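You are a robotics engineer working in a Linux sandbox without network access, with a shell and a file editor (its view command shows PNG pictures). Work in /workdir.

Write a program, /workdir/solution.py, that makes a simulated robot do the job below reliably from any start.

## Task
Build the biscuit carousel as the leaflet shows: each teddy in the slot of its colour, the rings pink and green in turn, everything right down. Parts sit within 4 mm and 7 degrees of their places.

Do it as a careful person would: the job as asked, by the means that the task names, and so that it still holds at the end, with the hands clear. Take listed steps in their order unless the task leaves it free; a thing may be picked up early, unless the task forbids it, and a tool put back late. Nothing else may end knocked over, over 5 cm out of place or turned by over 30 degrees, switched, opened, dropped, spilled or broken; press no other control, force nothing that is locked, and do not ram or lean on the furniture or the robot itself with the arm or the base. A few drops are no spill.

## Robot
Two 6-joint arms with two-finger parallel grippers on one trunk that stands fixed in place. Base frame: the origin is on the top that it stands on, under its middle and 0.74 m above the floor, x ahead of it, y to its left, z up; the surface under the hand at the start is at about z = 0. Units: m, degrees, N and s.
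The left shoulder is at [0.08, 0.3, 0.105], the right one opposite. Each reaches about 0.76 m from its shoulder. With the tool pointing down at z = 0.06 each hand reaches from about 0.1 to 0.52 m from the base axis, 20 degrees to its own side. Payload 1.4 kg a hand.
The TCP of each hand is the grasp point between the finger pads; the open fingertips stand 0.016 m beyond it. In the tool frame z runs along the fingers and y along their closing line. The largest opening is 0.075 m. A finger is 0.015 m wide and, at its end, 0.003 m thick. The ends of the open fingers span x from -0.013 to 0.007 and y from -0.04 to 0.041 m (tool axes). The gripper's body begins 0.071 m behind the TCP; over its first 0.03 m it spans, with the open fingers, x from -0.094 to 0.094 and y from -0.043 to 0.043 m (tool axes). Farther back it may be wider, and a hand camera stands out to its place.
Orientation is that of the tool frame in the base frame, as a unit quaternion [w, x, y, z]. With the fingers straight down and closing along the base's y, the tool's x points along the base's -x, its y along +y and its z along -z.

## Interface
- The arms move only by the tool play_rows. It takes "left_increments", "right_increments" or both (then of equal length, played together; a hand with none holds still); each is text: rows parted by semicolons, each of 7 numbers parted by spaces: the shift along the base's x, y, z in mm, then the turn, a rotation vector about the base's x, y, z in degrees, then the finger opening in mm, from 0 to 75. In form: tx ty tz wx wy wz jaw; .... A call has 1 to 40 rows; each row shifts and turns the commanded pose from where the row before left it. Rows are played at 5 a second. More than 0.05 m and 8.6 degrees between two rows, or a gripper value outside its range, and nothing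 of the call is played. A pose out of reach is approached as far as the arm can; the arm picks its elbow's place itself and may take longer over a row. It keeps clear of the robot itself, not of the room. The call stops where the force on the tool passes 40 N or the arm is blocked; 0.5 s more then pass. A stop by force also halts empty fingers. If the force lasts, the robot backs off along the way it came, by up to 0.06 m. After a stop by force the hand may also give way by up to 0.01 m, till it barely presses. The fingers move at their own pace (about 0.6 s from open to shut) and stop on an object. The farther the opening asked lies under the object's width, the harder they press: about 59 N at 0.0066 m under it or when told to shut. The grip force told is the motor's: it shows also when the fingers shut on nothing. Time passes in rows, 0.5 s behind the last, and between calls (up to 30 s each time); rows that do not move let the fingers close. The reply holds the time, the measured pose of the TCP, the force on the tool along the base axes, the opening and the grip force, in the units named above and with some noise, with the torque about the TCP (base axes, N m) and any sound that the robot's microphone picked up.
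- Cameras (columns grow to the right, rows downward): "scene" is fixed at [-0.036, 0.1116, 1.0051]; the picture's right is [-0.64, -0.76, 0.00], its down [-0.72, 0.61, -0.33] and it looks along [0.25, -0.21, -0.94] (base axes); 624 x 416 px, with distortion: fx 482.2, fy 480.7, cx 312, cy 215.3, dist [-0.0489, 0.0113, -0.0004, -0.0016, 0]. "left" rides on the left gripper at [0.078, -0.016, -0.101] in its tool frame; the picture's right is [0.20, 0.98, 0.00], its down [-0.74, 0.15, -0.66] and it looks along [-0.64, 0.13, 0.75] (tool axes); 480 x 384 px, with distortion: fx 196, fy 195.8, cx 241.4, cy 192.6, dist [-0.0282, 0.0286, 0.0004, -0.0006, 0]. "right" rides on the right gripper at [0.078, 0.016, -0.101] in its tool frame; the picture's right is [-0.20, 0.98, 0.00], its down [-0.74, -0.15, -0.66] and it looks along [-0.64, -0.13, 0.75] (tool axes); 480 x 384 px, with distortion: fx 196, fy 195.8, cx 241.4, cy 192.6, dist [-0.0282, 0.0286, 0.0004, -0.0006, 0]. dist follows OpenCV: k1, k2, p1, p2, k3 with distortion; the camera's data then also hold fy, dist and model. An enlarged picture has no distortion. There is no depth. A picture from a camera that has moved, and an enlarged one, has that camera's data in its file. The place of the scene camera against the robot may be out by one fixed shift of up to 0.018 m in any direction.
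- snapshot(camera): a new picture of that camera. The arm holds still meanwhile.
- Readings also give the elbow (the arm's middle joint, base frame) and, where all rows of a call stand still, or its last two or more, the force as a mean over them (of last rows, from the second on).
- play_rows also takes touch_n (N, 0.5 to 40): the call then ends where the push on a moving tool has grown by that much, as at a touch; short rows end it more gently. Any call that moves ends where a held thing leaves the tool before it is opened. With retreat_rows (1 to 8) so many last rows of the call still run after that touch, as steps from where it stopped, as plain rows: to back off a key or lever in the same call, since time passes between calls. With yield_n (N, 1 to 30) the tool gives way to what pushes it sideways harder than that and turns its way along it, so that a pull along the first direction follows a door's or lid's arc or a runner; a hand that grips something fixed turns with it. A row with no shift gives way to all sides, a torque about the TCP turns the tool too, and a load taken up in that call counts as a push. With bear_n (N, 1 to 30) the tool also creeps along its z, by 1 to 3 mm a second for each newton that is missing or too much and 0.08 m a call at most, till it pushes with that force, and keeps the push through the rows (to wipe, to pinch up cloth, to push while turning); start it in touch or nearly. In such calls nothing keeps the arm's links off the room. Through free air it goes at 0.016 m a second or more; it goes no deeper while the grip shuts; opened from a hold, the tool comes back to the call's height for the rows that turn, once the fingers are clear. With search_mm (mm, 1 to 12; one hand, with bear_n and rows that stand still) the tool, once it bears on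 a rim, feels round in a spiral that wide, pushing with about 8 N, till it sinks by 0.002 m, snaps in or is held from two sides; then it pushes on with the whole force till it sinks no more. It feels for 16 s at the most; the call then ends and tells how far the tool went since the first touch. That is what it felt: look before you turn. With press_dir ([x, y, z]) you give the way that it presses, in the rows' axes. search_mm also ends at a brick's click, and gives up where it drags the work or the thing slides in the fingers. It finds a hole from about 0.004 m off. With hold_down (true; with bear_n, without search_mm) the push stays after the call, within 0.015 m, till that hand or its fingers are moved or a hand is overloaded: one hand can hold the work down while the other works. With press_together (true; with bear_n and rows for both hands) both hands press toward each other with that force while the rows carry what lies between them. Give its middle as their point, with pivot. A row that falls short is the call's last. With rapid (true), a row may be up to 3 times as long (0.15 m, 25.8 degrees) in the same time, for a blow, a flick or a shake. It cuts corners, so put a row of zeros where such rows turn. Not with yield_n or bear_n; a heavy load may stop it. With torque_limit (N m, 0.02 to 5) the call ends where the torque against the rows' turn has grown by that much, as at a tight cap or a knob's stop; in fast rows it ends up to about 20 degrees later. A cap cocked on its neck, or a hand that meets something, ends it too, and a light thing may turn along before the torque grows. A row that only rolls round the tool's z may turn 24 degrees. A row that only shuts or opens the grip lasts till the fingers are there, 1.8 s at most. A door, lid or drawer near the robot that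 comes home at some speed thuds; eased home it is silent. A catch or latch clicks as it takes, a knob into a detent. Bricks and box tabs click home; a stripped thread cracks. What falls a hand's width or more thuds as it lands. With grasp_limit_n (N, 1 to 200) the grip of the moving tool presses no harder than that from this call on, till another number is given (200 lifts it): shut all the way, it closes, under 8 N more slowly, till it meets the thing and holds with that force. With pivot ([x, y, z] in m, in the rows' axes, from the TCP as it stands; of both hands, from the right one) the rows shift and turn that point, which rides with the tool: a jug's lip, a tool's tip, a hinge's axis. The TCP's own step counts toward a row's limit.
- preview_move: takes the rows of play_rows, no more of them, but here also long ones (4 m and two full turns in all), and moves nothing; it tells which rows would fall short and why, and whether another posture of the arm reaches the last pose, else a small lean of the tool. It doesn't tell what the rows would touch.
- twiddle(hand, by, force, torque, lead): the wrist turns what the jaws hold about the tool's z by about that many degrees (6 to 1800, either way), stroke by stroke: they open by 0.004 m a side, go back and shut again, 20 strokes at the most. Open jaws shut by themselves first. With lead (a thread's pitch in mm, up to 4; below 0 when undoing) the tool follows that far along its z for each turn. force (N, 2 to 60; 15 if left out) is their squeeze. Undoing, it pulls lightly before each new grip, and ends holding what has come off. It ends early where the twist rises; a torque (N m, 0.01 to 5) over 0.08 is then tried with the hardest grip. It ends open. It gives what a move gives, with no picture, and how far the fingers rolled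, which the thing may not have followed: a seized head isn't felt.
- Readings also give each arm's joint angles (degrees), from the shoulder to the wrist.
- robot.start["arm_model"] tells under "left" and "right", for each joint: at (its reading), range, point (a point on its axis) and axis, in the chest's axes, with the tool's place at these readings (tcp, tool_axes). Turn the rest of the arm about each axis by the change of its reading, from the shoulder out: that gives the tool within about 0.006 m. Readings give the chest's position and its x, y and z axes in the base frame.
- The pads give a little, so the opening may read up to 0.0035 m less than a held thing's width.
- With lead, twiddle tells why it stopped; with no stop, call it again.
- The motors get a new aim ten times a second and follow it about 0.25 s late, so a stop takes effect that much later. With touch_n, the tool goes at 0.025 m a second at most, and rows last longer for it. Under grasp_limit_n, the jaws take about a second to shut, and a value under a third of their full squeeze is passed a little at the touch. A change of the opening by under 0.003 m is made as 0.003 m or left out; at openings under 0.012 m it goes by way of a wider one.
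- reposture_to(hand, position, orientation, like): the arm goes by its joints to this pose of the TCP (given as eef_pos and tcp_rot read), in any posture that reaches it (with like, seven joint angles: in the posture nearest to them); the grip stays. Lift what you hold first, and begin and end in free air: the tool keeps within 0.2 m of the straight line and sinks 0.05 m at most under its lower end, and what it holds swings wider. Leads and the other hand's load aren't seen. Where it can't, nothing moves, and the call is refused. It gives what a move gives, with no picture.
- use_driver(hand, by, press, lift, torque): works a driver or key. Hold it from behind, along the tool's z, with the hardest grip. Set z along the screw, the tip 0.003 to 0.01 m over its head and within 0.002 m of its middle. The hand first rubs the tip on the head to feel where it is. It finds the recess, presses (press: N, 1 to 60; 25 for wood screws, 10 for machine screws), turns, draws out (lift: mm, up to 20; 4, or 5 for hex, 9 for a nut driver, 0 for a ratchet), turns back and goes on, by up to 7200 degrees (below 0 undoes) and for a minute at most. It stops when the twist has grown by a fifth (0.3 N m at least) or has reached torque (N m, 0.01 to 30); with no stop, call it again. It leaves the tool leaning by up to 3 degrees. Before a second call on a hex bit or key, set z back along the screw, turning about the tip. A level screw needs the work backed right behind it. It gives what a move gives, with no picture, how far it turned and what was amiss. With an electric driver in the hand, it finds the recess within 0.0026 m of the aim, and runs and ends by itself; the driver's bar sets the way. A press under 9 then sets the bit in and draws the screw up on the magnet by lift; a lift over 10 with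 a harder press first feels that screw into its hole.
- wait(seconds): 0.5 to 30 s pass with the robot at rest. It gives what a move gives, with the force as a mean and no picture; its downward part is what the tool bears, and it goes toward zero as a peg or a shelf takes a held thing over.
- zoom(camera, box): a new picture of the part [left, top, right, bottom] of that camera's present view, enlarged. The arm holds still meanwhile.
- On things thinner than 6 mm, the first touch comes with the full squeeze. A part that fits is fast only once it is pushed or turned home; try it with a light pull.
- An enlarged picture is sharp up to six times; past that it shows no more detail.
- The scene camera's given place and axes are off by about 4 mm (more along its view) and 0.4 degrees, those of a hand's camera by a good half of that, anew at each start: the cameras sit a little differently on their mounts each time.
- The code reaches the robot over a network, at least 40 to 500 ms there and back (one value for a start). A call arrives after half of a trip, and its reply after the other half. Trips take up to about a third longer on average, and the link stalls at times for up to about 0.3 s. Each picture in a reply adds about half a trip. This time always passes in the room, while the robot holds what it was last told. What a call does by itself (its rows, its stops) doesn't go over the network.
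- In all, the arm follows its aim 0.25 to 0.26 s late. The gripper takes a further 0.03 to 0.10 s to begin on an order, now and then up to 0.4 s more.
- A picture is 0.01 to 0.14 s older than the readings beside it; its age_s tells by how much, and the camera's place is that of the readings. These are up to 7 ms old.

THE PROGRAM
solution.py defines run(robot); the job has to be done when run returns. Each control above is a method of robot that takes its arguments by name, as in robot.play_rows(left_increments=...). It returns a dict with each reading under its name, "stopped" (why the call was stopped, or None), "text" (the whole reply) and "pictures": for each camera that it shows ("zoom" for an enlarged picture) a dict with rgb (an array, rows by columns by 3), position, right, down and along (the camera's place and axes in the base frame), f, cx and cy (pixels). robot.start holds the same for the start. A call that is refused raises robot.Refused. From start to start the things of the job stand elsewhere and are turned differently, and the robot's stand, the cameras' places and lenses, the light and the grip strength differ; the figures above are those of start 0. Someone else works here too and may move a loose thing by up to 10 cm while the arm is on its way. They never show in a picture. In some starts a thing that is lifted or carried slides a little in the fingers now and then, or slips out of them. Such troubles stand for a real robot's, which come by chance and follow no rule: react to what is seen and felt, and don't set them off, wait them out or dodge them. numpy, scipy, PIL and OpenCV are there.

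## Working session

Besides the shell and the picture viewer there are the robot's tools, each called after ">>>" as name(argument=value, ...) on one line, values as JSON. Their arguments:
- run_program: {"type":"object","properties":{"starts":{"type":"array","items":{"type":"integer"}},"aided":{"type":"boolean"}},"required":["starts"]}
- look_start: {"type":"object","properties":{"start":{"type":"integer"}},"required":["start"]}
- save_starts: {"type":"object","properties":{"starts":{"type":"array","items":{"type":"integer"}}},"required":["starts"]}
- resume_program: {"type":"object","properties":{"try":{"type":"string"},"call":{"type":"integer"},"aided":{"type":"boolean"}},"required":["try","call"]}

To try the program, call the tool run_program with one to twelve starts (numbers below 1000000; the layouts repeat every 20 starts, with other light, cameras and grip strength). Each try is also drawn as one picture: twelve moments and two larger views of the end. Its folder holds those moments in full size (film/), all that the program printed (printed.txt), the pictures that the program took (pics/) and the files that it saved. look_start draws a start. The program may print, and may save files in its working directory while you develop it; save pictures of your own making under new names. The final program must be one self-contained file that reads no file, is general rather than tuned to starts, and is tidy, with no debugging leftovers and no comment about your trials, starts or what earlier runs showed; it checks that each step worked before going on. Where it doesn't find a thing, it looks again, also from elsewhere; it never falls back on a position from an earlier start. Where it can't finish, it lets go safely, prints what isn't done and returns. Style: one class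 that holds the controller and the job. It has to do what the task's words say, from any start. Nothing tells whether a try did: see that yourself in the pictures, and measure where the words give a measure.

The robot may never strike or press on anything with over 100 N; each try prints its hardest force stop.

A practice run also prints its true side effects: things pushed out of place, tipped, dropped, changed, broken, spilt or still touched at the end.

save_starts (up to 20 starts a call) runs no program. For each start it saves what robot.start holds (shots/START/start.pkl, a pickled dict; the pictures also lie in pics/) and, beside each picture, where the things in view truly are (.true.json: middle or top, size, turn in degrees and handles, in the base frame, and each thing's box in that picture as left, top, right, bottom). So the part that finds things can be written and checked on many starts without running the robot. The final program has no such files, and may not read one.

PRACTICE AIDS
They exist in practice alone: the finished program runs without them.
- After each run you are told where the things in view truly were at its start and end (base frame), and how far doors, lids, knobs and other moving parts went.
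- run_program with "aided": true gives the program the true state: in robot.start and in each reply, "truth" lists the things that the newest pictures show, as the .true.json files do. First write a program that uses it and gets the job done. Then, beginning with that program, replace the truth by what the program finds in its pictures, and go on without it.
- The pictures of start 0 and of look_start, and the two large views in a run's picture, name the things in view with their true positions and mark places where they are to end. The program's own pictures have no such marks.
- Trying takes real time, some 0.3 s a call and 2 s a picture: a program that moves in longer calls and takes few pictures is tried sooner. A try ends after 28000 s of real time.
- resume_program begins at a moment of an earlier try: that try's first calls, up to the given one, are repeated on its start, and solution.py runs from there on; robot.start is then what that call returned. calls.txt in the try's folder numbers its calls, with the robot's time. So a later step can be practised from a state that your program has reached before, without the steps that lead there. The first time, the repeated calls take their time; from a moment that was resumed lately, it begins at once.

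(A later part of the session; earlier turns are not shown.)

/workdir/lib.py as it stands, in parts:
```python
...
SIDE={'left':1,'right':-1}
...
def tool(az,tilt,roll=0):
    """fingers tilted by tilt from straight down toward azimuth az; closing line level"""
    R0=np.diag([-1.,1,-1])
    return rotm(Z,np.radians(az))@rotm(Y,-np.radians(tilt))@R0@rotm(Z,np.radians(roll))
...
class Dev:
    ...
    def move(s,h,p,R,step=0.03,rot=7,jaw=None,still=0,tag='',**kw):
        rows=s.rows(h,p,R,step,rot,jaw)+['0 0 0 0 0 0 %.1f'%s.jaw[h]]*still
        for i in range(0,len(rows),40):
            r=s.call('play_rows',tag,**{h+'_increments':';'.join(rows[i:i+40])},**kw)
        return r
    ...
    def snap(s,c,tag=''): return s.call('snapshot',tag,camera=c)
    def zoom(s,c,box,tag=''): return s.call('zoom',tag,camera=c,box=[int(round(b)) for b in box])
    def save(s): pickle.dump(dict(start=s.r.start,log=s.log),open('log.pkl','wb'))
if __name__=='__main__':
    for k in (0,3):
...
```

```bash
cd /workdir; cut -c1-200 runs/004_start0/printed.txt | head -75; ls runs/004_start0 runs/004_start0/pics
```

```text
up l t1.2 p [396.8 295.2 168. ] e [ 0.3 -0.4 -2.7] w [-0.21  0.99 -0.14] F [0.9, 0.2, 1.1] j 0.075 0.1 None
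up r t2.3 p [ 396.4 -295.5  162.3] e [ 0.   0.3 -2.1] w [0.31 0.75 0.27] F [0.2, -0.2, 1.1] j 0.075 0.0 None
time_s: 2.3
left_eef_pos: [0.3967, 0.2952, 0.168]
left_tcp_rot: [0.122, 0.001, 0.993, -0.002]
left_force: [1.5, 1.1, 1.5]
left_moment: [-0.02, 0.03, -0.05]
left_gripper_width: 0.075
left_grasp_force: 0.2
left_joint angles: [0.7, 11.8, 0.0, 80.9, 73.3, 89.9, 0.6]
left_elbow: [0.1341, 0.299, 0.3631]
right_eef_pos: [0.3964, -0.2955, 0.1623]
right_tcp_rot: [0.124, -0.002, 0.992, 0.003]
right_force: [0.2, -0.2, 1.1]
right_moment: [0.01, 0.08, -0.02]
right_gripper_width: 0.075
right_grasp_force: 0.0
right_joint angles: [0.6, 11.2, 0.0, 83.0, 71.6, 89.8, 0.4]
right_elbow: [0.1311, -0.2989, 0.3639]
right joints allow a turn about the tool's z of: [120.0, -120.0]
chest position: [-0.0001, -0.0001, 0.1051]
chest axes: [[1.0, 0.0, 0.0], [0.0, 1.0, 0.0], [0.0, 0.0, 1.0]] [] dict_keys(['stopped', 'text', 'time_s', 'left_eef_pos', 'left_tcp_rot', 'left_force', 'left_moment', 'left_gripper_width', 'left_gras
zero l t3.1 p [396.7 295.2 168. ] e [ 0.2 -0.4 -2.7] w [-0.21  0.99 -0.14] F [1.6, 0.9, 2.2] j 0.075 0.2 None
zero l t3.9 p [396.7 295.2 168. ] e [ 0.2 -0.4 -2.7] w [-0.21  0.99 -0.14] F [1.9, -0.1, 1.0] j 0.075 0.0 None
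zero l t4.7 p [396.7 295.2 168. ] e [ 0.2 -0.4 -2.7] w [-0.21  0.99 -0.14] F [2.6, 0.3, 0.5] j 0.075 0.1 None
 l t6.0 p [304.8 298.7 200. ] e [ 4.8 -1.3  0. ] w [-0.13 -0.28  0.09] F [1.8, -0.2, 1.3] j 0.075 0.0 None
+2x l t7.0 p [304.8 298.8 200. ] e [ 2.8 -1.2  0. ] w [-0.13 -0.28  0.09] F [-0.1, -0.7, 0.0] j 0.075 0.0 None
+2x l t7.7 p [304.8 298.7 199.9] e [ 0.8 -1.3 -0.1] w [-0.13 -0.28  0.09] F [-1.6, -0.6, -0.8] j 0.075 0.0 None
+2x l t8.5 p [305.9 298.6 198.5] e [-0.1 -1.4 -1.5] w [-0.11  0.08 -0.02] F [-0.9, -0.1, -1.4] j 0.075 0.2 None
+2x l t9.3 p [307.  298.5 198.9] e [-1.  -1.5 -1.1] w [-0.11  0.08 -0.02] F [-1.1, 0.7, -1.8] j 0.075 0.0 None
+2x l t10.1 p [309.6 298.7 199.6] e [-0.4 -1.3 -0.4] w [-0.13  0.08  0.09] F [-1.3, 0.2, -2.9] j 0.075 0.0 None
+2x l t10.8 p [310.4 298.6 198.3] e [-1.6 -1.4 -1.7] w [-0.11  0.42 -0.02] F [-0.3, 0.2, -1.7] j 0.075 0.2 None
-2x l t11.6 p [310.3 298.8 198.4] e [ 0.3 -1.2 -1.6] w [-0.13  0.3   0.09] F [0.7, -0.6, -0.7] j 0.075 0.2 None
-2x l t12.4 p [310.2 298.7 198.5] e [ 2.2 -1.3 -1.5] w [-0.13  0.3   0.09] F [0.5, -0.2, 0.0] j 0.075 0.0 None
-2x l t13.2 p [309.4 298.8 200.4] e [ 3.4 -1.2  0.4] w [-0.13 -0.04  0.09] F [1.3, -0.5, 1.2] j 0.075 0.1 None
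-2x l t13.9 p [307.3 299.2 199.9] e [ 3.3 -0.8 -0.1] w [-0.13 -0.04  0.09] F [2.0, -0.9, 1.3] j 0.075 0.1 None
-2x l t14.7 p [306.3 299.  200.8] e [ 4.3 -1.   0.8] w [-0.13 -0.15  0.09] F [1.2, -0.3, 2.1] j 0.075 0.1 None
-2x l t15.4 p [303.8 298.8 201.2] e [ 3.8 -1.2  1.2] w [-0.13 -0.28  0.09] F [1.2, -0.1, 0.8] j 0.075 0.0 None
+2y l t16.2 p [303.4 301.2 200.9] e [ 3.4 -0.8  0.9] w [-0.02 -0.17  0.11] F [0.8, 0.1, 1.1] j 0.075 0.0 None
+2y l t17.0 p [303.3 303.5 201.1] e [ 3.3 -0.5  1.1] w [ 0.07 -0.17  0.25] F [1.0, -1.3, 1.3] j 0.075 0.1 None
+2y l t17.8 p [303.1 305.3 200.8] e [ 3.1 -0.7  0.8] w [ 0.19 -0.17  0.27] F [0.4, 0.3, 1.4] j 0.075 0.0 None
+2y l t18.5 p [303.  307.6 200.6] e [ 3.  -0.4  0.6] w [ 0.32 -0.17  0.17] F [0.9, -0.9, -0.2] j 0.075 0.1 None
+2y l t19.3 p [303.1 309.1 200.8] e [ 3.1 -0.9  0.8] w [ 0.32 -0.17  0.17] F [0.8, -0.7, 0.9] j 0.075 0.1 None
+2y l t20.1 p [302.9 311.4 200.7] e [ 2.9 -0.6  0.7] w [ 0.3  -0.17  0.29] F [1.0, 0.5, 0.4] j 0.075 0.0 None
-2y l t20.9 p [302.7 311.3 200.2] e [2.7 1.3 0.2] w [ 0.3  -0.04  0.29] F [0.5, 0.0, 1.3] j 0.075 0.1 None
-2y l t21.6 p [302.7 310.3 200.3] e [2.7 2.3 0.3] w [ 0.34 -0.04  0.06] F [0.4, 1.7, -0.3] j 0.075 0.1 None
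-2y l t22.4 p [302.7 308.9 200. ] e [2.7 2.9 0. ] w [ 0.13 -0.04 -0.09] F [0.6, 0.2, 0.1] j 0.075 0.1 None
-2y l t23.2 p [302.8 304.7 200.2] e [2.8 0.7 0.2] w [ 0.04 -0.04 -0.23] F [0.4, 1.3, 1.2] j 0.075 0.0 None
-2y l t23.9 p [303.  303.1 200.2] e [3.  1.1 0.2] w [-0.07 -0.04 -0.25] F [0.7, 0.3, 1.0] j 0.075 0.1 None
-2y l t24.7 p [302.9 301.3 200.1] e [2.9 1.3 0.1] w [-0.19 -0.04 -0.27] F [0.4, 0.8, 1.3] j 0.075 0.1 None
+2z l t25.5 p [301.4 300.4 200. ] e [ 1.4  0.4 -2. ] w [-0.19  0.3  -0.27] F [0.3, 0.5, -1.5] j 0.075 0.1 None
+2z l t26.3 p [300.6 300.4 200.9] e [ 0.6  0.4 -3.1] w [-0.19  0.42 -0.27] F [-1.5, 0.6, -2.4] j 0.075 0.1 None
+2z l t27.1 p [300.7 300.1 204.1] e [ 0.7  0.1 -1.9] w [-0.19  0.08 -0.27] F [-2.0, 0.6, -1.7] j 0.075 0.0 None
+2z l t27.8 p [300.3 300.  206.5] e [ 0.3  0.  -1.5] w [-0.19 -0.04 -0.27] F [-1.8, 0.5, -2.3] j 0.075 0.1 None
+2z l t28.6 p [300.9 300.3 208.4] e [ 0.9  0.3 -1.6] w [-0.21 -0.04 -0.15] F [-1.1, 1.0, -1.7] j 0.075 0.1 None
+2z l t29.4 p [301.6 300.  211.5] e [ 1.6  0.  -0.5] w [-0.19 -0.04 -0.27] F [-1.4, -0.4, -2.3] j 0.075 0.0 None
-2z l t30.1 p [301.6 299.9 211.5] e [ 1.6 -0.1  1.5] w [-0.19 -0.04 -0.27] F [1.0, 0.5, 0.3] j 0.075 0.0 None
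-2z l t30.9 p [300.9 300.1 210.4] e [0.9 0.1 2.4] w [-0.21  0.19 -0.15] F [1.7, -1.8, 1.0] j 0.075 0.0 None
-2z l t31.7 p [299.9 299.9 207.5] e [-0.1 -0.1  1.5] w [-0.21  0.66 -0.15] F [1.2, 0.5, 1.4] j 0.075 0.2 None
-2z l t32.4 p [299.8 299.9 203.9] e [-0.2 -0.1 -0.1] w [-0.21  0.66 -0.15] F [2.0, -0.2, 1.7] j 0.075 0.0 None
-2z l t33.2 p [299.9 300.1 202.9] e [-0.1  0.1  0.9] w [-0.21  0.66 -0.15] F [2.0, -0.8, 1.5] j 0.075 0.2 None
-2z l t34.0 p [300.2 300.6 200.5] e [0.2 0.6 0.5] w [-0.23  0.66 -0.04] F [1.3, 0.1, 1.8] j 0.075 0.1 None
wait l t36.5 p [300.2 300.6 200.4] e [0.2 0.6 0.4] w [-0.23  0.66 -0.04] F [1.3, 0.0, 0.6] j 0.075 0.1 None
taken
dict_keys(['stopped', 'text', 'taken', 'truth', 'pictures'])
[{'name': 'carousel base', 'centre': [0.342, -0.109, 0.065], 'size': [0.2, 0.2, 0.131], 'yaw': -89.0, 'tilt': 0, 'foot_top_z': [0.0, 0.131]}, {'name': 'carousel teddy', 'centre': [0.351, 0.125, 0.042]
2.92 times; it has an f, cx and cy of its own
dict_keys(['stopped', 'text', '2.92 times; it has an f, cx and cy of its own', 'truth', 'pictures'])
['carousel base', 'carousel teddy', 'striped sugar pole', 'meringue', 'carousel teddy', 'striped sugar pole', 'meringue', 'carousel teddy', 'striped sugar pole', 'meringue', 'carousel teddy', 'striped
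[('play_rows', 0.99), ('play_rows', 1.04), ('play_rows', 0.66), ('play_rows', 0.67), ('play_rows', 0.67), ('play_rows', 1.08), ('play_rows', 1.11), ('play_rows', 0.61), ('play_rows', 0.62), ('play_row
runs/004_start0:
calls.txt
film
film.png
log.pkl
pics
printed.txt
solution.py

runs/004_start0/pics:
000_left.json
000_left.png
000_right.json
000_right.png
000_scene.json
000_scene.png
050_left.json
050_left.png
051_zoom.json
051_zoom.png
```

```bash
cd /workdir; cat >> lib.py <<'EOF'
EOF
python3 - <<'EOF'
import re
s=open('/workdir/lib.py').read()
s=s.replace("if __name__=='__main__':","""CAM={'left':np.array([0.078,-0.016,-0.101]),'right':np.array([0.078,0.016,-0.101])}
def project(pic,P):
    P=np.atleast_2d(P)-pic['position']; x=P@pic['right']; y=P@pic['down']; z=P@pic['along']
    x=x/z;y=y/z
    if 'dist' in pic:
        k1,k2,p1,p2,k3=pic['dist']; r2=x*x+y*y; g=1+k1*r2+k2*r2*r2+k3*r2**3
        x,y=x*g+2*p1*x*y+p2*(r2+2*x*x),y*g+p1*(r2+2*y*y)+2*p2*x*y
    return np.c_[x*pic['f']+pic['cx'],y*pic.get('fy',pic['f'])+pic['cy']]
def az(h,p): return np.degrees(np.arctan2(p[1]-0.3*SIDE[h],p[0]-0.06))
def zoom_at(d,c,pic,P,k,tag=''):
    u,v=project(pic,P)[0]; H,W=pic['rgb'].shape[:2]; w=W/k/2;hh=H/k/2
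    u=np.clip(u,w,W-w); v=np.clip(v,hh,H-hh)
    return d.zoom(c,[u-w,v-hh,u+w,v+hh],tag)
if __name__=='__main__':""")
open('/workdir/lib.py','w').write(s)
EOF
cat > solution.py <<'EOF'
import sys; sys.path.insert(0,'/workdir')
from lib import *
def run(robot):
    d=Dev(robot)
    try: go(d)
    finally: d.save()
def go(d):
    for h in SIDE:
        p,R=d.cmd[h]
        d.move(h,p+[-0.005,0,0.045],tool(0,15))
        d.move(h,[0.25,p[1],0.2],tool(0,20))
    B=np.array([0.352,0.008,0.03])
    for h in SIDE:
        d.snap(h,'survey')
    d.move('left',[0.13,0.5,0.2],tool(70,20)); d.move('right',[0.13,-0.5,0.2],tool(-70,20))
    sc=d.snap('scene','clear')['pictures']['scene']
    zoom_at(d,'scene',sc,B,4,'sc base')
    zoom_at(d,'scene',sc,[0.39,-0.22,0.02],5,'sc roof')
    zoom_at(d,'scene',sc,[0.43,0.2,0.04],6,'sc rack')
    zoom_at(d,'scene',sc,[0.27,-0.22,0.02],5,'sc mer')
    for h in SIDE:
        a=az(h,B); u=np.array([np.cos(np.radians(a)),np.sin(np.radians(a)),0])
        d.move(h,B-0.1*u+[0,0,0.17],tool(a,20))
        pic=d.snap(h,'base')['pictures'][h]
        zoom_at(d,h,pic,B,2,'base')
        d.move(h,B-0.07*u+[0,0,0.09],tool(a,15))
        pic=d.snap(h,'base2')['pictures'][h]
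        zoom_at(d,h,pic,B+[-0.055,0,0],4,'slot')
        d.move(h,B-0.1*u+[0,0,0.17],tool(a,20))
        d.move(h,[0.25,0.3*SIDE[h],0.2],tool(0,20))
    h='right'
    d.move(h,[0.33,-0.23,0.11],tool(0,20))
    pic=d.snap(h,'roof')['pictures'][h]
    zoom_at(d,h,pic,[0.39,-0.22,0.02],2,'roof')
    d.move(h,[0.24,-0.23,0.08],tool(0,50))
    d.move(h,[0.24,-0.23,0.05],tool(0,65))
    pic=d.snap(h,'roof side')['pictures'][h]
    zoom_at(d,h,pic,[0.39,-0.22,0.02],3,'roof side')
    zoom_at(d,h,pic,[0.27,-0.2,0.02],3,'mer side')
    d.move(h,[0.25,-0.3,0.2],tool(0,20))
    h='left'
    d.move(h,[0.33,0.22,0.11],tool(0,30))
    pic=d.snap(h,'rack')['pictures'][h]
    zoom_at(d,h,pic,[0.401,0.225,0.045],3,'teddy')
    zoom_at(d,h,pic,[0.466,0.16,0.06],4,'heart')
    zoom_at(d,h,pic,[0.331,0.255,0.016],3,'ring')
    d.move(h,[0.30,0.22,0.06],tool(0,60))
    pic=d.snap(h,'rack')['pictures'][h]
    zoom_at(d,h,pic,[0.401,0.225,0.045],3,'teddy')
    zoom_at(d,h,pic,[0.466,0.16,0.06],4,'heart')
    d.move(h,[0.25,0.3,0.2],tool(0,20))
EOF
cat > mont.py <<'EOF'
import sys,pickle,numpy as np,cv2
from PIL import Image
def pics(run):
    L=pickle.load(open(f'/workdir/runs/{run}/log.pkl','rb'))
    out=[]
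    for i,l in enumerate(L['log']):
        for c,p in l['r'].get('pictures',{}).items(): out.append((i,l['tag'],c,p))
    return L,out
def montage(ims,cols,name,labels=None,scale=1):
    H=max(i.shape[0] for i in ims);W=max(i.shape[1] for i in ims)
    rows=(len(ims)+cols-1)//cols; M=np.zeros((rows*H,cols*W,3),np.uint8)
    for k,im in enumerate(ims):
        im=np.ascontiguousarray(im if im.ndim==3 else np.dstack([im]*3)).astype(np.uint8).copy()
        if labels: cv2.putText(im,str(labels[k]),(4,16),0,0.55,(0,255,255),2)
        M[k//cols*H:k//cols*H+im.shape[0],k%cols*W:k%cols*W+im.shape[1]]=im
    if scale!=1: M=cv2.resize(M,None,fx=scale,fy=scale,interpolation=cv2.INTER_AREA if scale<1 else cv2.INTER_CUBIC)
    Image.fromarray(M).save('/workdir/v/'+name+'.png')
if __name__=='__main__':
    L,P=pics(sys.argv[1]); sel=eval(sys.argv[2]); cols=int(sys.argv[3])
    sel=[k for k in sel if k<len(P)]
    montage([P[k][3]['rgb'] for k in sel],cols,sys.argv[4] if len(sys.argv)>4 else 'm',['%d %s %s'%(k,P[k][1],P[k][2]) for k in sel],float(sys.argv[5]) if len(sys.argv)>5 else 1)
EOF
```

```text
(no output)
```

>>> run_program(starts=[5], aided=true)

```text
start 5: the program ran to its end; ended at 48 s after 48 calls; force stops 0; side effects: none; picture: runs/005_start5/film.png
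truly, at the start (base frame, m): carousel base middle [0.352, 0.008, 0.065], turned -90.0 degrees; carousel teddy middle [0.401, 0.225, 0.042], turned -90.0 degrees; striped sugar pole middle [0.466, 0.351, 0.067], turned -90.0 degrees; meringue middle [0.275, -0.152, 0.017], turned -94.0 degrees; carousel teddy middle [0.401, 0.345, 0.042], turned -90.0 degrees; striped sugar pole middle [0.466, 0.303, 0.067], turned -90.0 degrees; meringue middle [0.271, -0.202, 0.017], turned -94.0 degrees; carousel teddy middle [0.401, 0.165, 0.042], turned -90.0 degrees; striped sugar pole middle [0.466, 0.255, 0.067], turned -90.0 degrees; meringue middle [0.267, -0.252, 0.017], turned -94.0 degrees; carousel teddy middle [0.401, 0.285, 0.042], turned -90.0 degrees; striped sugar pole middle [0.466, 0.207, 0.067], turned -90.0 degrees; meringue middle [0.263, -0.302, 0.017], turned -94.0 degrees; ring biscuit middle [0.331, 0.337, 0.016], turned -90.0 degrees; ring biscuit middle [0.331, 0.255, 0.016], turned -90.0 degrees; ring biscuit middle [0.331, 0.173, 0.016], turned -90.0 degrees
truly, at the end (base frame, m): carousel base middle [0.352, 0.008, 0.065], turned -90.0 degrees; carousel teddy middle [0.401, 0.225, 0.042], turned -90.0 degrees; striped sugar pole middle [0.466, 0.351, 0.067], turned -90.0 degrees; meringue middle [0.275, -0.152, 0.017], turned -94.0 degrees; carousel teddy middle [0.401, 0.345, 0.042], turned -90.0 degrees; striped sugar pole middle [0.466, 0.303, 0.067], turned -90.0 degrees; meringue middle [0.271, -0.202, 0.017], turned -94.0 degrees; carousel teddy middle [0.401, 0.165, 0.042], turned -90.0 degrees; striped sugar pole middle [0.466, 0.255, 0.067], turned -90.0 degrees; meringue middle [0.267, -0.252, 0.017], turned -94.0 degrees; carousel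 teddy middle [0.401, 0.285, 0.042], turned -90.0 degrees; striped sugar pole middle [0.466, 0.207, 0.067], turned -90.0 degrees; meringue middle [0.263, -0.302, 0.017], turned -94.0 degrees; ring biscuit middle [0.331, 0.337, 0.016], turned -90.0 degrees; ring biscuit middle [0.331, 0.255, 0.016], turned -90.0 degrees; ring biscuit middle [0.331, 0.173, 0.016], turned -90.0 degrees
```

```bash
cd /workdir; python3 mont.py 005_start5 "[0,1,7,8,9,10,11,12,13,14,15,16]" 4 m; python3 mont.py 005_start5 "range(17,29)" 4 m2;  python3 mont.py 005_start5 "range(3,7)" 2 m3
```

```text
(no output)
```

View /workdir/v/m.png

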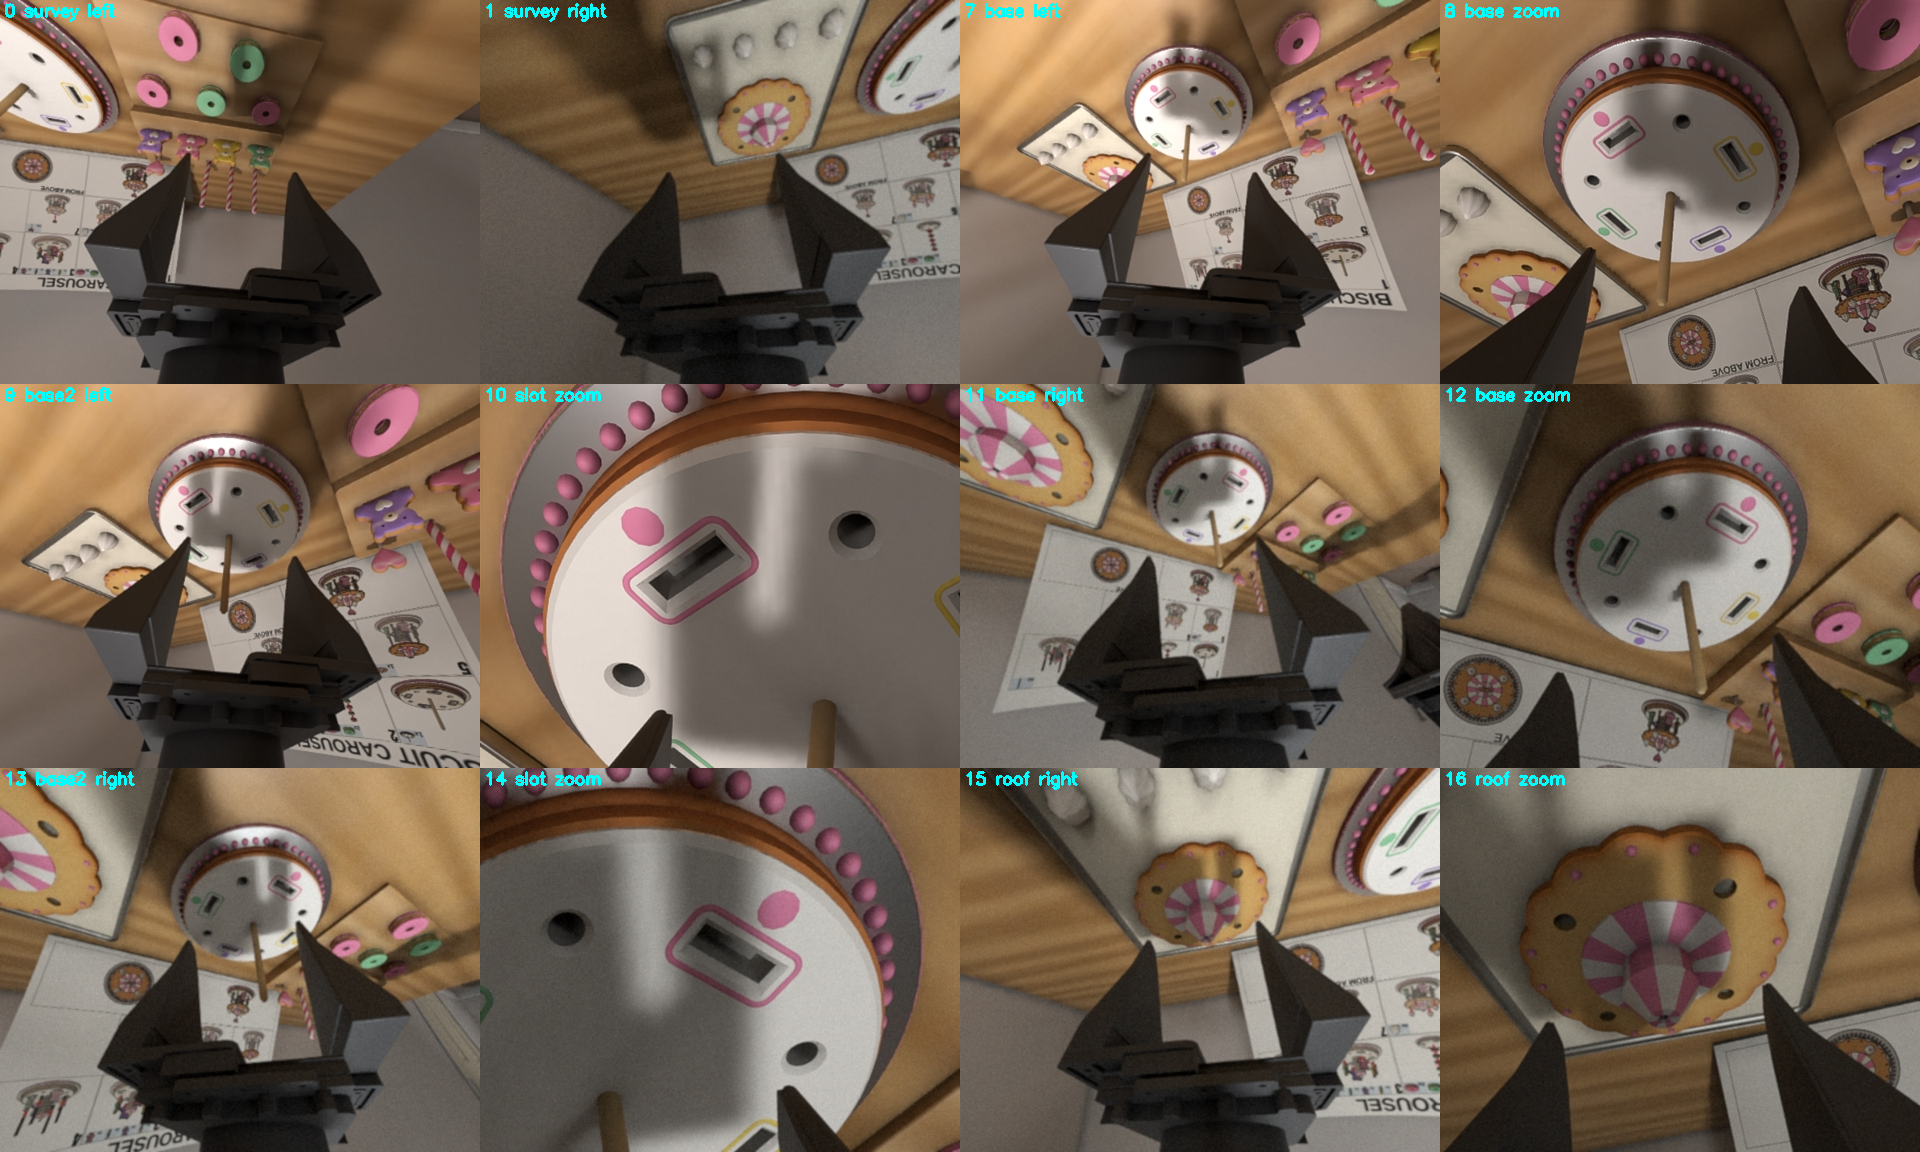

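View /workdir/v/m2.png

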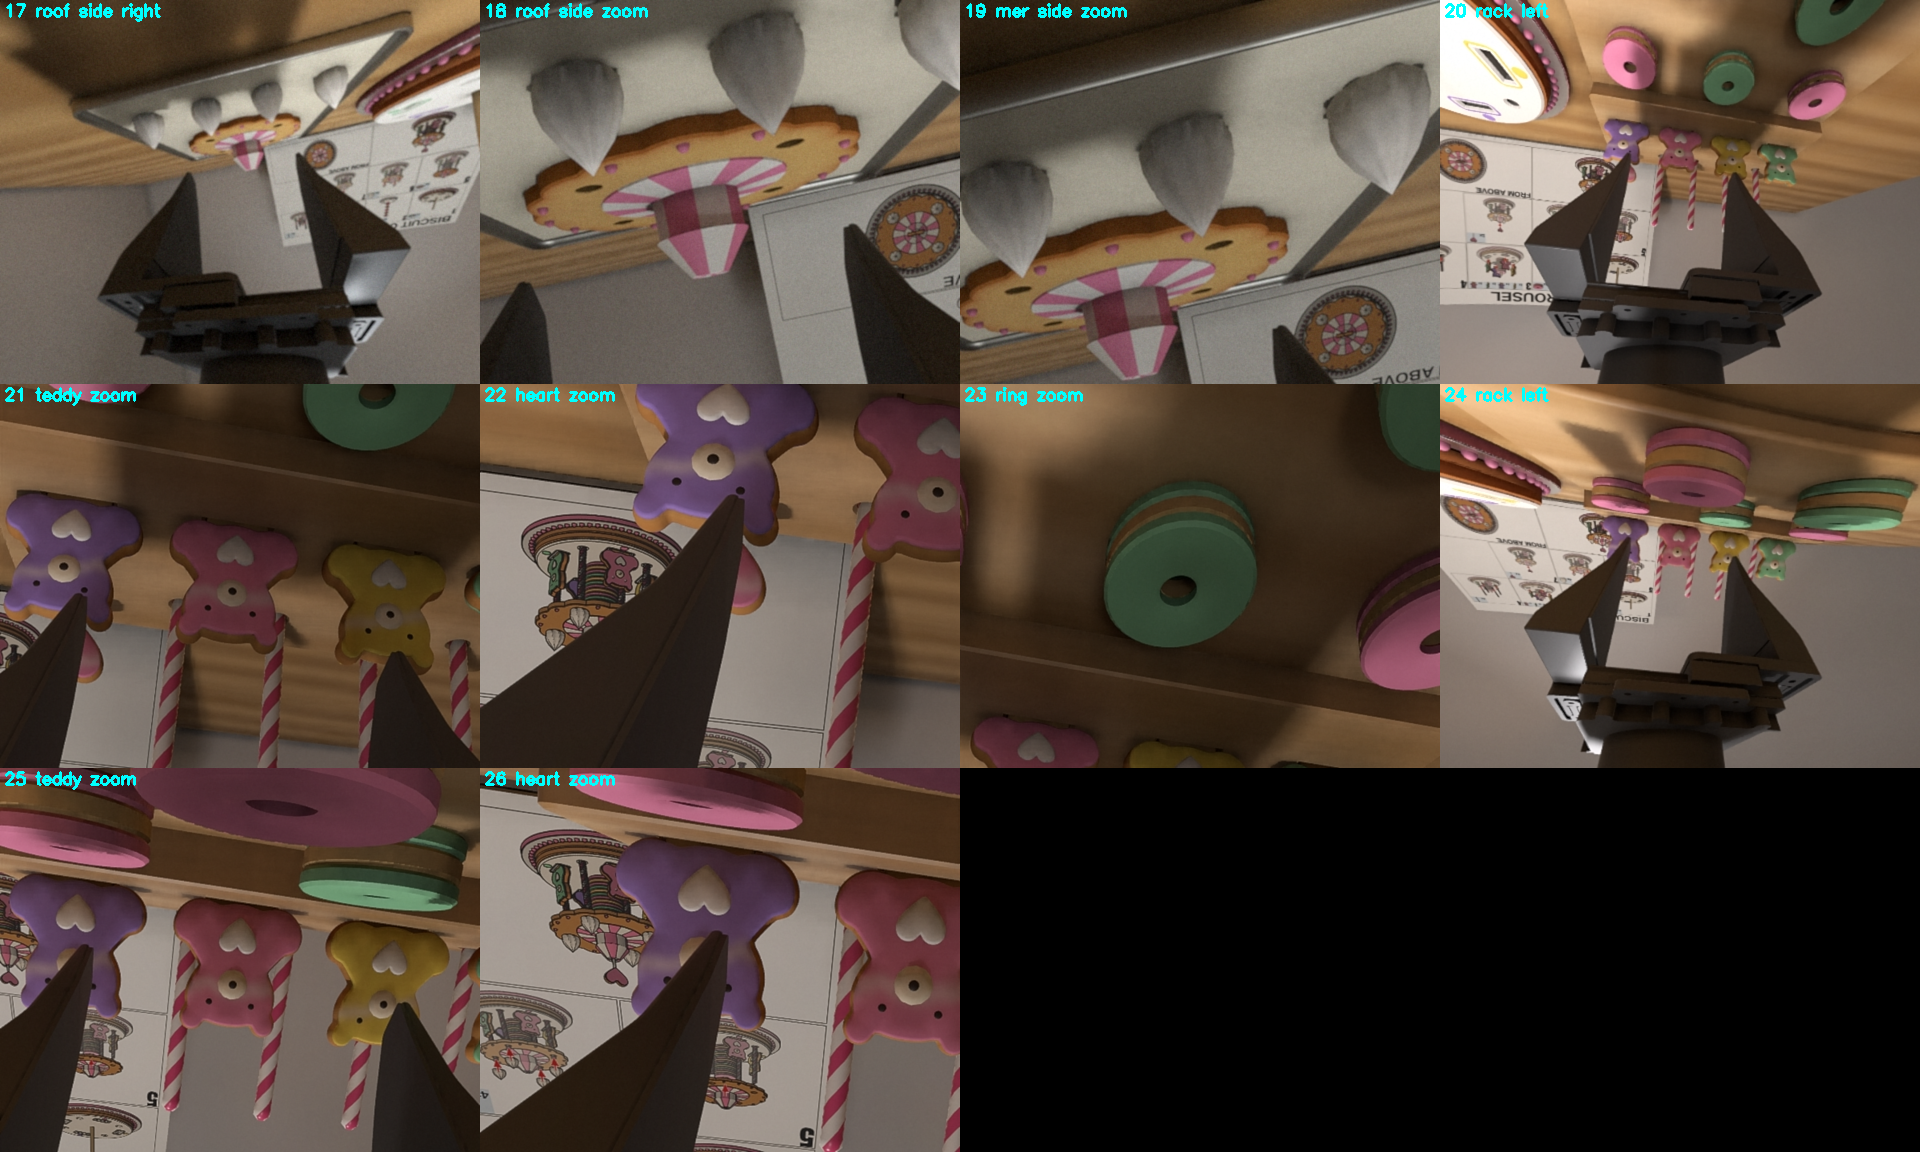

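View /workdir/v/m3.png

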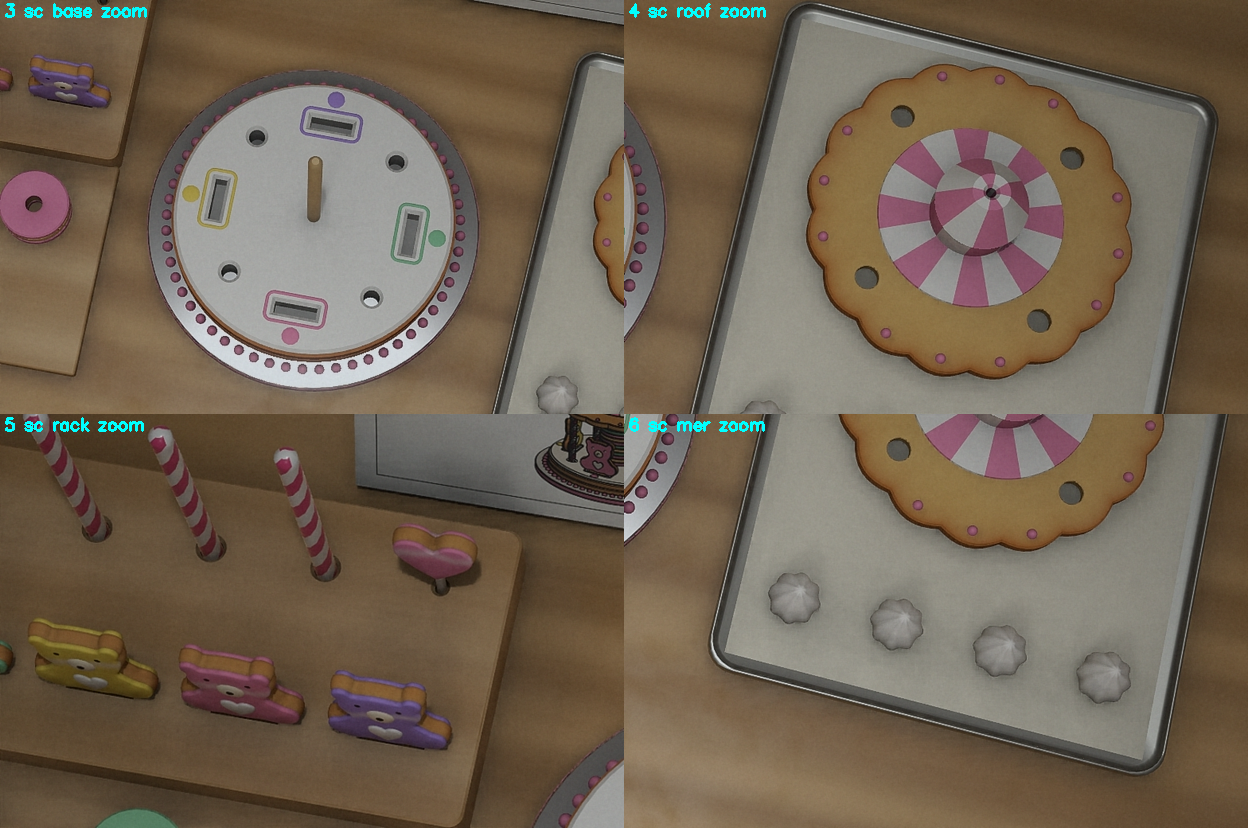

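```bash
cd /workdir
cat > meas.py <<'EOF'
from lib import *
from mont import *
import cv2
def rect(pic,o,u,v,half,res=0.00025,grid=0.01,hv=None):
    hv=hv or half
    a=np.arange(-half,half,res); b=np.arange(-hv,hv,res); A,B=np.meshgrid(a,-b)
    P=np.array(o)+A.reshape(-1,1)*u+B.reshape(-1,1)*v
    uv=project(pic,P).reshape(len(b),len(a),2).astype(np.float32)
    im=cv2.remap(pic['rgb'],uv[...,0],uv[...,1],cv2.INTER_CUBIC)
    if grid:
        ov=im.copy()
        for g in np.arange(-int(half/grid),int(half/grid)+1):
            k=int(round((g*grid+half)/res)); cv2.line(ov,(k,0),(k,len(b)),(0,255,255) if g%5 else (0,0,255),1)
        for g in np.arange(-int(hv/grid),int(hv/grid)+1):
            k=int(round((g*grid+hv)/res)); cv2.line(ov,(0,k),(len(a),k),(0,255,255) if g%5 else (0,0,255),1)
        im=cv2.addWeighted(im,0.75,ov,0.25,0)
    return im
def rays(pic,uv):
    uv=np.atleast_2d(np.array(uv,float)); K=np.array([[pic['f'],0,pic['cx']],[0,pic.get('fy',pic['f']),pic['cy']],[0,0,1]])
    xy=cv2.undistortPoints(uv[:,None],K,np.array(pic.get('dist',np.zeros(5)),float))[:,0]
    d=xy[:,:1]*pic['right']+xy[:,1:]*pic['down']+pic['along']; return d/np.linalg.norm(d,axis=1)[:,None]
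def onz(pic,uv,z):
    d=rays(pic,uv); return pic['position']+d*((z-pic['position'][2])/d[:,2])[:,None]
EOF
python3 - <<'EOF'
import sys; sys.path.insert(0,'/workdir')
from meas import *
L,P=pics('005_start5')
pic=P[3][3]
c=onz(pic,[[315,218]],0.03)[0]; print(c)
a=rect(pic,c,-Y,X,0.105,0.00022)
pic=P[4][3]
c=onz(pic,[[346,217]],0.012)[0]; print(c)
b=rect(pic,c,-Y,X,0.105,0.00022)
montage([a,b],2,'m')
EOF
```

```text
[0.3457 0.0037 0.03  ]
[ 0.3914 -0.2393  0.012 ]
```

View /workdir/v/m.png

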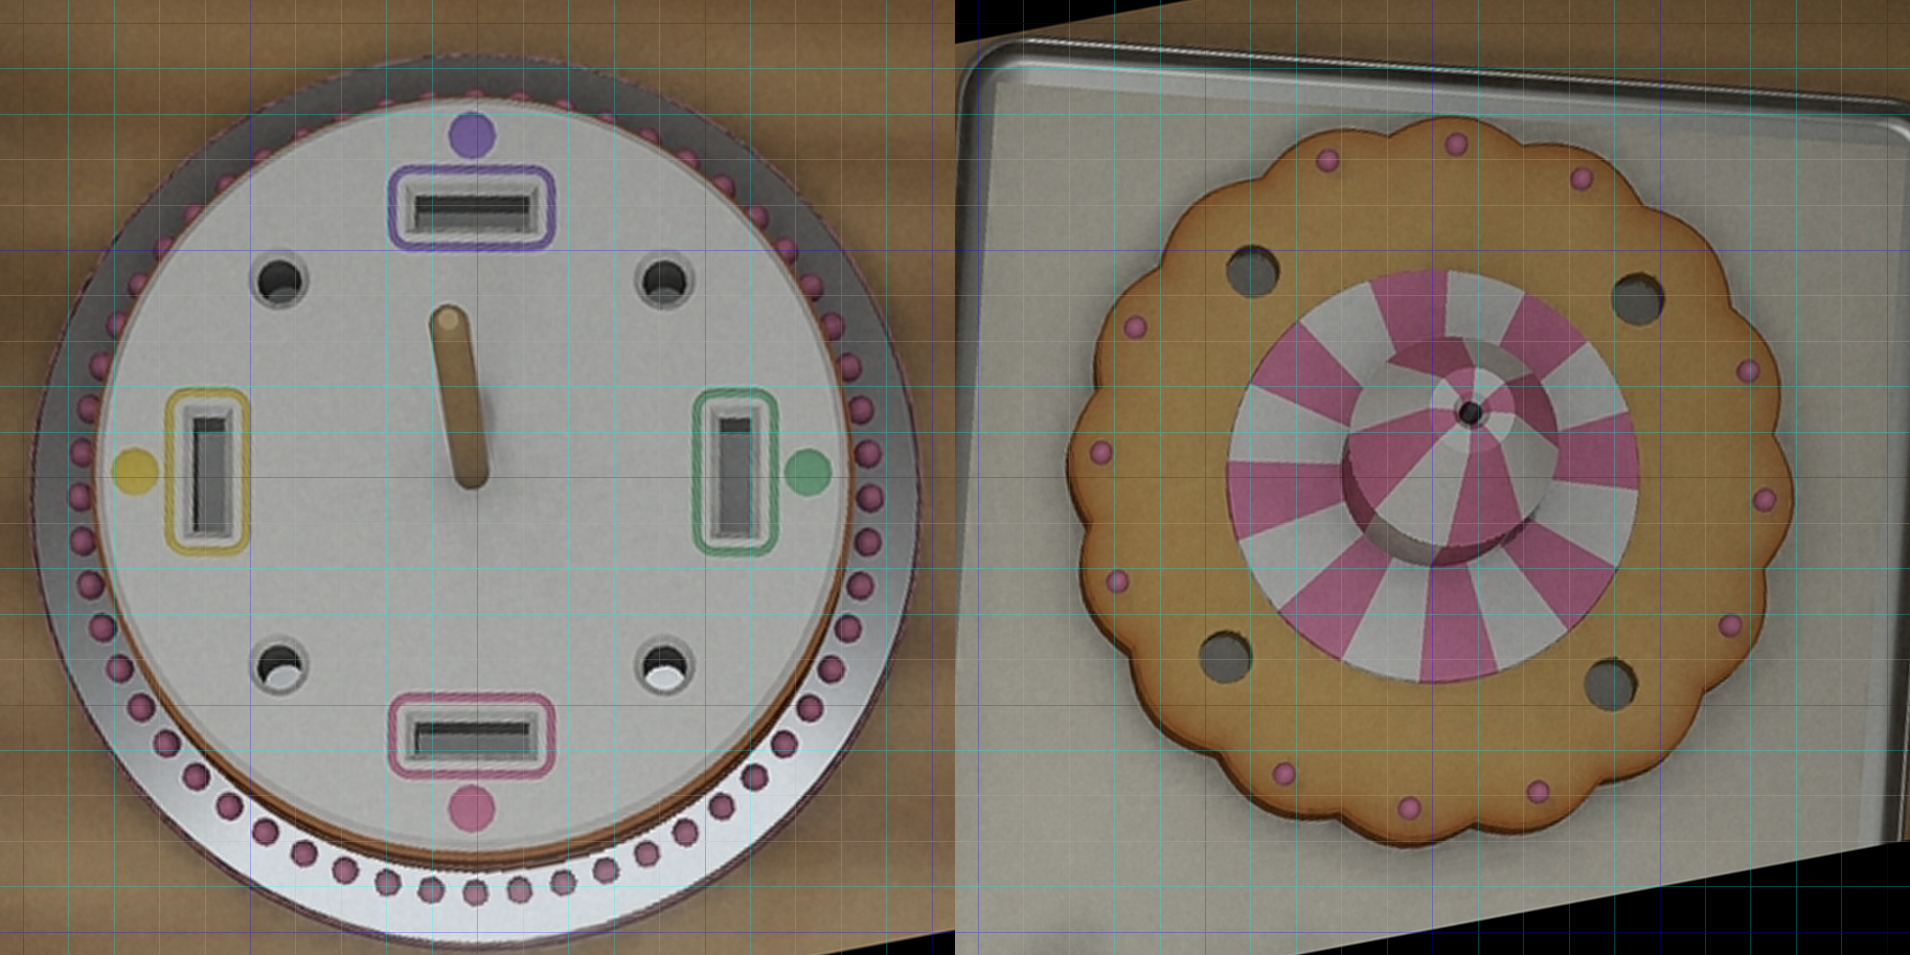

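```bash
cd /workdir
python3 - <<'EOF'
import sys,json; sys.path.insert(0,'/workdir')
from meas import *
def ab(c): c=np.array(c,float)+4; return np.log(c[...,0]/c[...,1]),np.log(c[...,2]/c[...,1])
for s in range(20):
    d=pickle.load(open(f'shots/{s}/start.pkl','rb')); out='%2d'%s
    for c,box in (('left',(110,230,150,260)),('right',(330,230,370,260))):
        im=d['pictures'][c]['rgb']; m=np.median(im[300:380,170:290].reshape(-1,3),0); m2=im[box[1]:box[3],box[0]:box[2]].reshape(-1,3).mean(0)
        out+='  %s body %3d %5.2f %5.2f fing %3d %5.2f %5.2f f%.0f'%(c[0],m[1],*ab(m),m2[1],*ab(m2),d['pictures'][c]['f'])
    t=json.load(open(f'shots/{s}/pics/000_scene.true.json'))['things'][0]
    pic=d['pictures']['scene']; uv=project(pic,np.array([t['centre'][0],t['centre'][1],0.03])+0.035*np.array([[np.cos(a),np.sin(a),0] for a in np.arange(0,6.28,0.3)])).astype(int)
    m=np.median(pic['rgb'][uv[:,1],uv[:,0]],0); out+='  scene white %3d %5.2f %5.2f'%(m[1],*ab(m))
    print(out)
L,P=pics('004_start0')
for l in L['log'][5:30]:
    if 'left_eef_pos' in l['r']:
        qc=np.degrees(ik('left',*l['cmd']['left'])); q=np.degrees(q6(l['r'],'left')); print(qc.round(2),(q-qc).round(2))
EOF
```

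```text
 0  l body  32  0.05 -0.06 fing  45  0.09 -0.08 f196  r body  22  0.11 -0.12 fing  47  0.10 -0.10 f196  scene white 220  0.05 -0.04
 1  l body  27  0.09 -0.10 fing  43  0.11 -0.11 f196  r body  21  0.08 -0.13 fing  39  0.07 -0.06 f196  scene white 201  0.00  0.00
 2  l body  21  0.08  0.00 fing  35  0.10 -0.08 f196  r body  14  0.11 -0.12 fing  48  0.09 -0.07 f196  scene white 195  0.01 -0.02
 3  l body  35  0.07 -0.03 fing  40  0.10 -0.06 f196  r body  20  0.04 -0.04 fing  43  0.02 -0.00 f196  scene white 193 -0.02  0.02
 4  l body  25  0.10 -0.07 fing  38  0.12 -0.07 f196  r body  31  0.03 -0.09 fing  51  0.05 -0.05 f196  scene white 208  0.05 -0.06
 5  l body  24  0.13 -0.07 fing  49  0.09 -0.05 f196  r body  24  0.07 -0.07 fing  40  0.07 -0.07 f196  scene white 171 -0.01 -0.02
 6  l body  23  0.04 -0.04 fing  37  0.09 -0.04 f196  r body  21  0.11 -0.08 fing  36  0.11 -0.08 f196  scene white 153  0.03 -0.04
 7  l body  25  0.00 -0.04 fing  34  0.06 -0.07 f196  r body  17  0.09 -0.10 fing  40  0.07 -0.05 f196  scene white 209 -0.03  0.00
 8  l body  30  0.23 -0.13 fing  56  0.14 -0.08 f196  r body  31  0.13 -0.06 fing  46  0.11 -0.07 f196  scene white 233  0.03 -0.03
 9  l body  30  0.08 -0.06 fing  44  0.10 -0.06 f196  r body  27  0.06 -0.07 fing  53  0.06 -0.02 f196  scene white 216  0.04 -0.01
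10  l body  20  0.15 -0.13 fing  32  0.16 -0.15 f196  r body  21  0.11 -0.17 fing  35  0.14 -0.14 f196  scene white 206  0.04 -0.06
11  l body  19  0.04 -0.04 fing  33  0.06 -0.08 f196  r body  18  0.04 -0.10 fing  36  0.07 -0.07 f196  scene white 180  0.01 -0.03
12  l body  24  0.04 -0.07 fing  26  0.11 -0.10 f196  r body  24  0.10 -0.11 fing  38  0.09 -0.10 f196  scene white 175  0.06 -0.06
13  l body  33  0.00 -0.08 fing  46  0.04 -0.10 f196  r body  25  0.03 -0.11 fing  44  0.05 -0.09 f196  scene white  54  0.00 -0.07
14  l body  28  0.12 -0.10 fing  39  0.16 -0.14 f196  r body  17  0.13 -0.15 fing  35  0.10 -0.09 f196  scene white 207  0.06 -0.04
15  l body  27  0.00 -0.03 fing  46  0.04 -0.05 f196  r body  20  0.08 -0.18 fing  33  0.05 -0.07 f196  scene white 182  0.01 -0.04
16  l body  21  0.15 -0.08 fing  35  0.11 -0.04 f196  r body  19  0.12 -0.09 fing  36  0.10 -0.07 f196  scene white 204  0.04 -0.03
17  l body  26  0.10  0.00 fing  42  0.08 -0.03 f196  r body  19  0.16 -0.09 fing  53  0.13 -0.06 f196  scene white 218  0.02 -0.02
18  l body  23  0.07 -0.08 fing  38  0.06 -0.08 f196  r body  20  0.04 -0.13 fing  46  0.04 -0.08 f196  scene white 188  0.02 -0.04
19  l body  24  0.13 -0.11 fing  35  0.13 -0.11 f196  r body  15  0.10 -0.11 fing  39  0.09 -0.11 f196  scene white 189  0.05 -0.09
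[ -0.   -13.23  98.77  74.46  90.     0.  ] [ 0.2   0.73 -0.47 -0.56  0.    0.3 ]
[ -0.   -12.82  98.46  74.36  90.     0.  ] [ 0.2   0.32 -0.16 -0.46  0.    0.3 ]
[ -0.   -12.4   98.15  74.26  90.     0.  ] [ 0.2  -0.1   0.15 -0.36  0.    0.3 ]
[ -0.   -11.99  97.83  74.16  90.     0.  ] [ 0.3  -0.11  0.37 -0.26  0.    0.3 ]
[ -0.   -11.57  97.51  74.07  90.     0.  ] [ 0.3  -0.13  0.39 -0.07  0.    0.3 ]
[ -0.   -11.16  97.18  73.98  90.     0.  ] [ 0.2  -0.04  0.12  0.02  0.    0.3 ]
[ -0.   -10.74  96.85  73.89  90.     0.  ] [ 0.3  -0.06  0.45  0.11  0.    0.3 ]
[ -0.   -11.16  97.18  73.98  90.     0.  ] [0.2  0.26 0.12 0.02 0.   0.3 ]
[ -0.   -11.57  97.51  74.07  90.     0.  ] [ 0.2   0.67 -0.21 -0.07  0.    0.3 ]
[ -0.   -11.99  97.83  74.16  90.     0.  ] [ 0.2   0.59 -0.53 -0.16  0.    0.3 ]
[ -0.   -12.4   98.15  74.26  90.     0.  ] [ 0.2   0.5  -0.35 -0.26  0.    0.3 ]
[ -0.   -12.82  98.46  74.36  90.     0.  ] [ 0.2   0.72 -0.66 -0.26  0.    0.3 ]
[ -0.   -13.23  98.77  74.46  90.     0.  ] [ 0.2   0.63 -0.67 -0.16  0.    0.3 ]
[ -0.51 -13.23  98.77  74.46  89.83  -0.48] [ 0.21  0.53 -0.57 -0.16  0.17  0.28]
[ -1.02 -13.23  98.77  74.46  89.65  -0.96] [ 0.22  0.53 -0.57 -0.16  0.25  0.36]
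[ -1.53 -13.21  98.76  74.46  89.48  -1.44] [ 0.43  0.51 -0.56 -0.16  0.42  0.54]
[ -2.04 -13.2   98.75  74.46  89.3   -1.92] [ 0.34  0.5  -0.55 -0.16  0.4   0.42]
[ -2.55 -13.18  98.73  74.47  89.13  -2.4 ] [ 0.45  0.48 -0.43 -0.17  0.47  0.5 ]
[ -3.06 -13.16  98.72  74.47  88.95  -2.88] [ 0.46  0.46 -0.42 -0.17  0.45  0.58]
[ -2.55 -13.18  98.73  74.47  89.13  -2.4 ] [-0.05  0.48 -0.33 -0.17  0.37  0.1 ]
[ -2.04 -13.2   98.75  74.46  89.3   -1.92] [-0.26  0.5  -0.35 -0.16  0.2  -0.28]
[ -1.53 -13.21  98.76  74.46  89.48  -1.44] [-0.57  0.51 -0.36 -0.16  0.02 -0.66]
[ -1.02 -13.23  98.77  74.46  89.65  -0.96] [-0.18  0.53 -0.37 -0.16 -0.15 -0.34]
[ -0.51 -13.23  98.77  74.46  89.83  -0.48] [-0.39  0.53 -0.37 -0.16 -0.33 -0.52]
[ -0.   -13.23  98.77  74.46  90.     0.  ] [-0.4   0.53 -0.37 -0.16 -0.4  -0.6 ]
```

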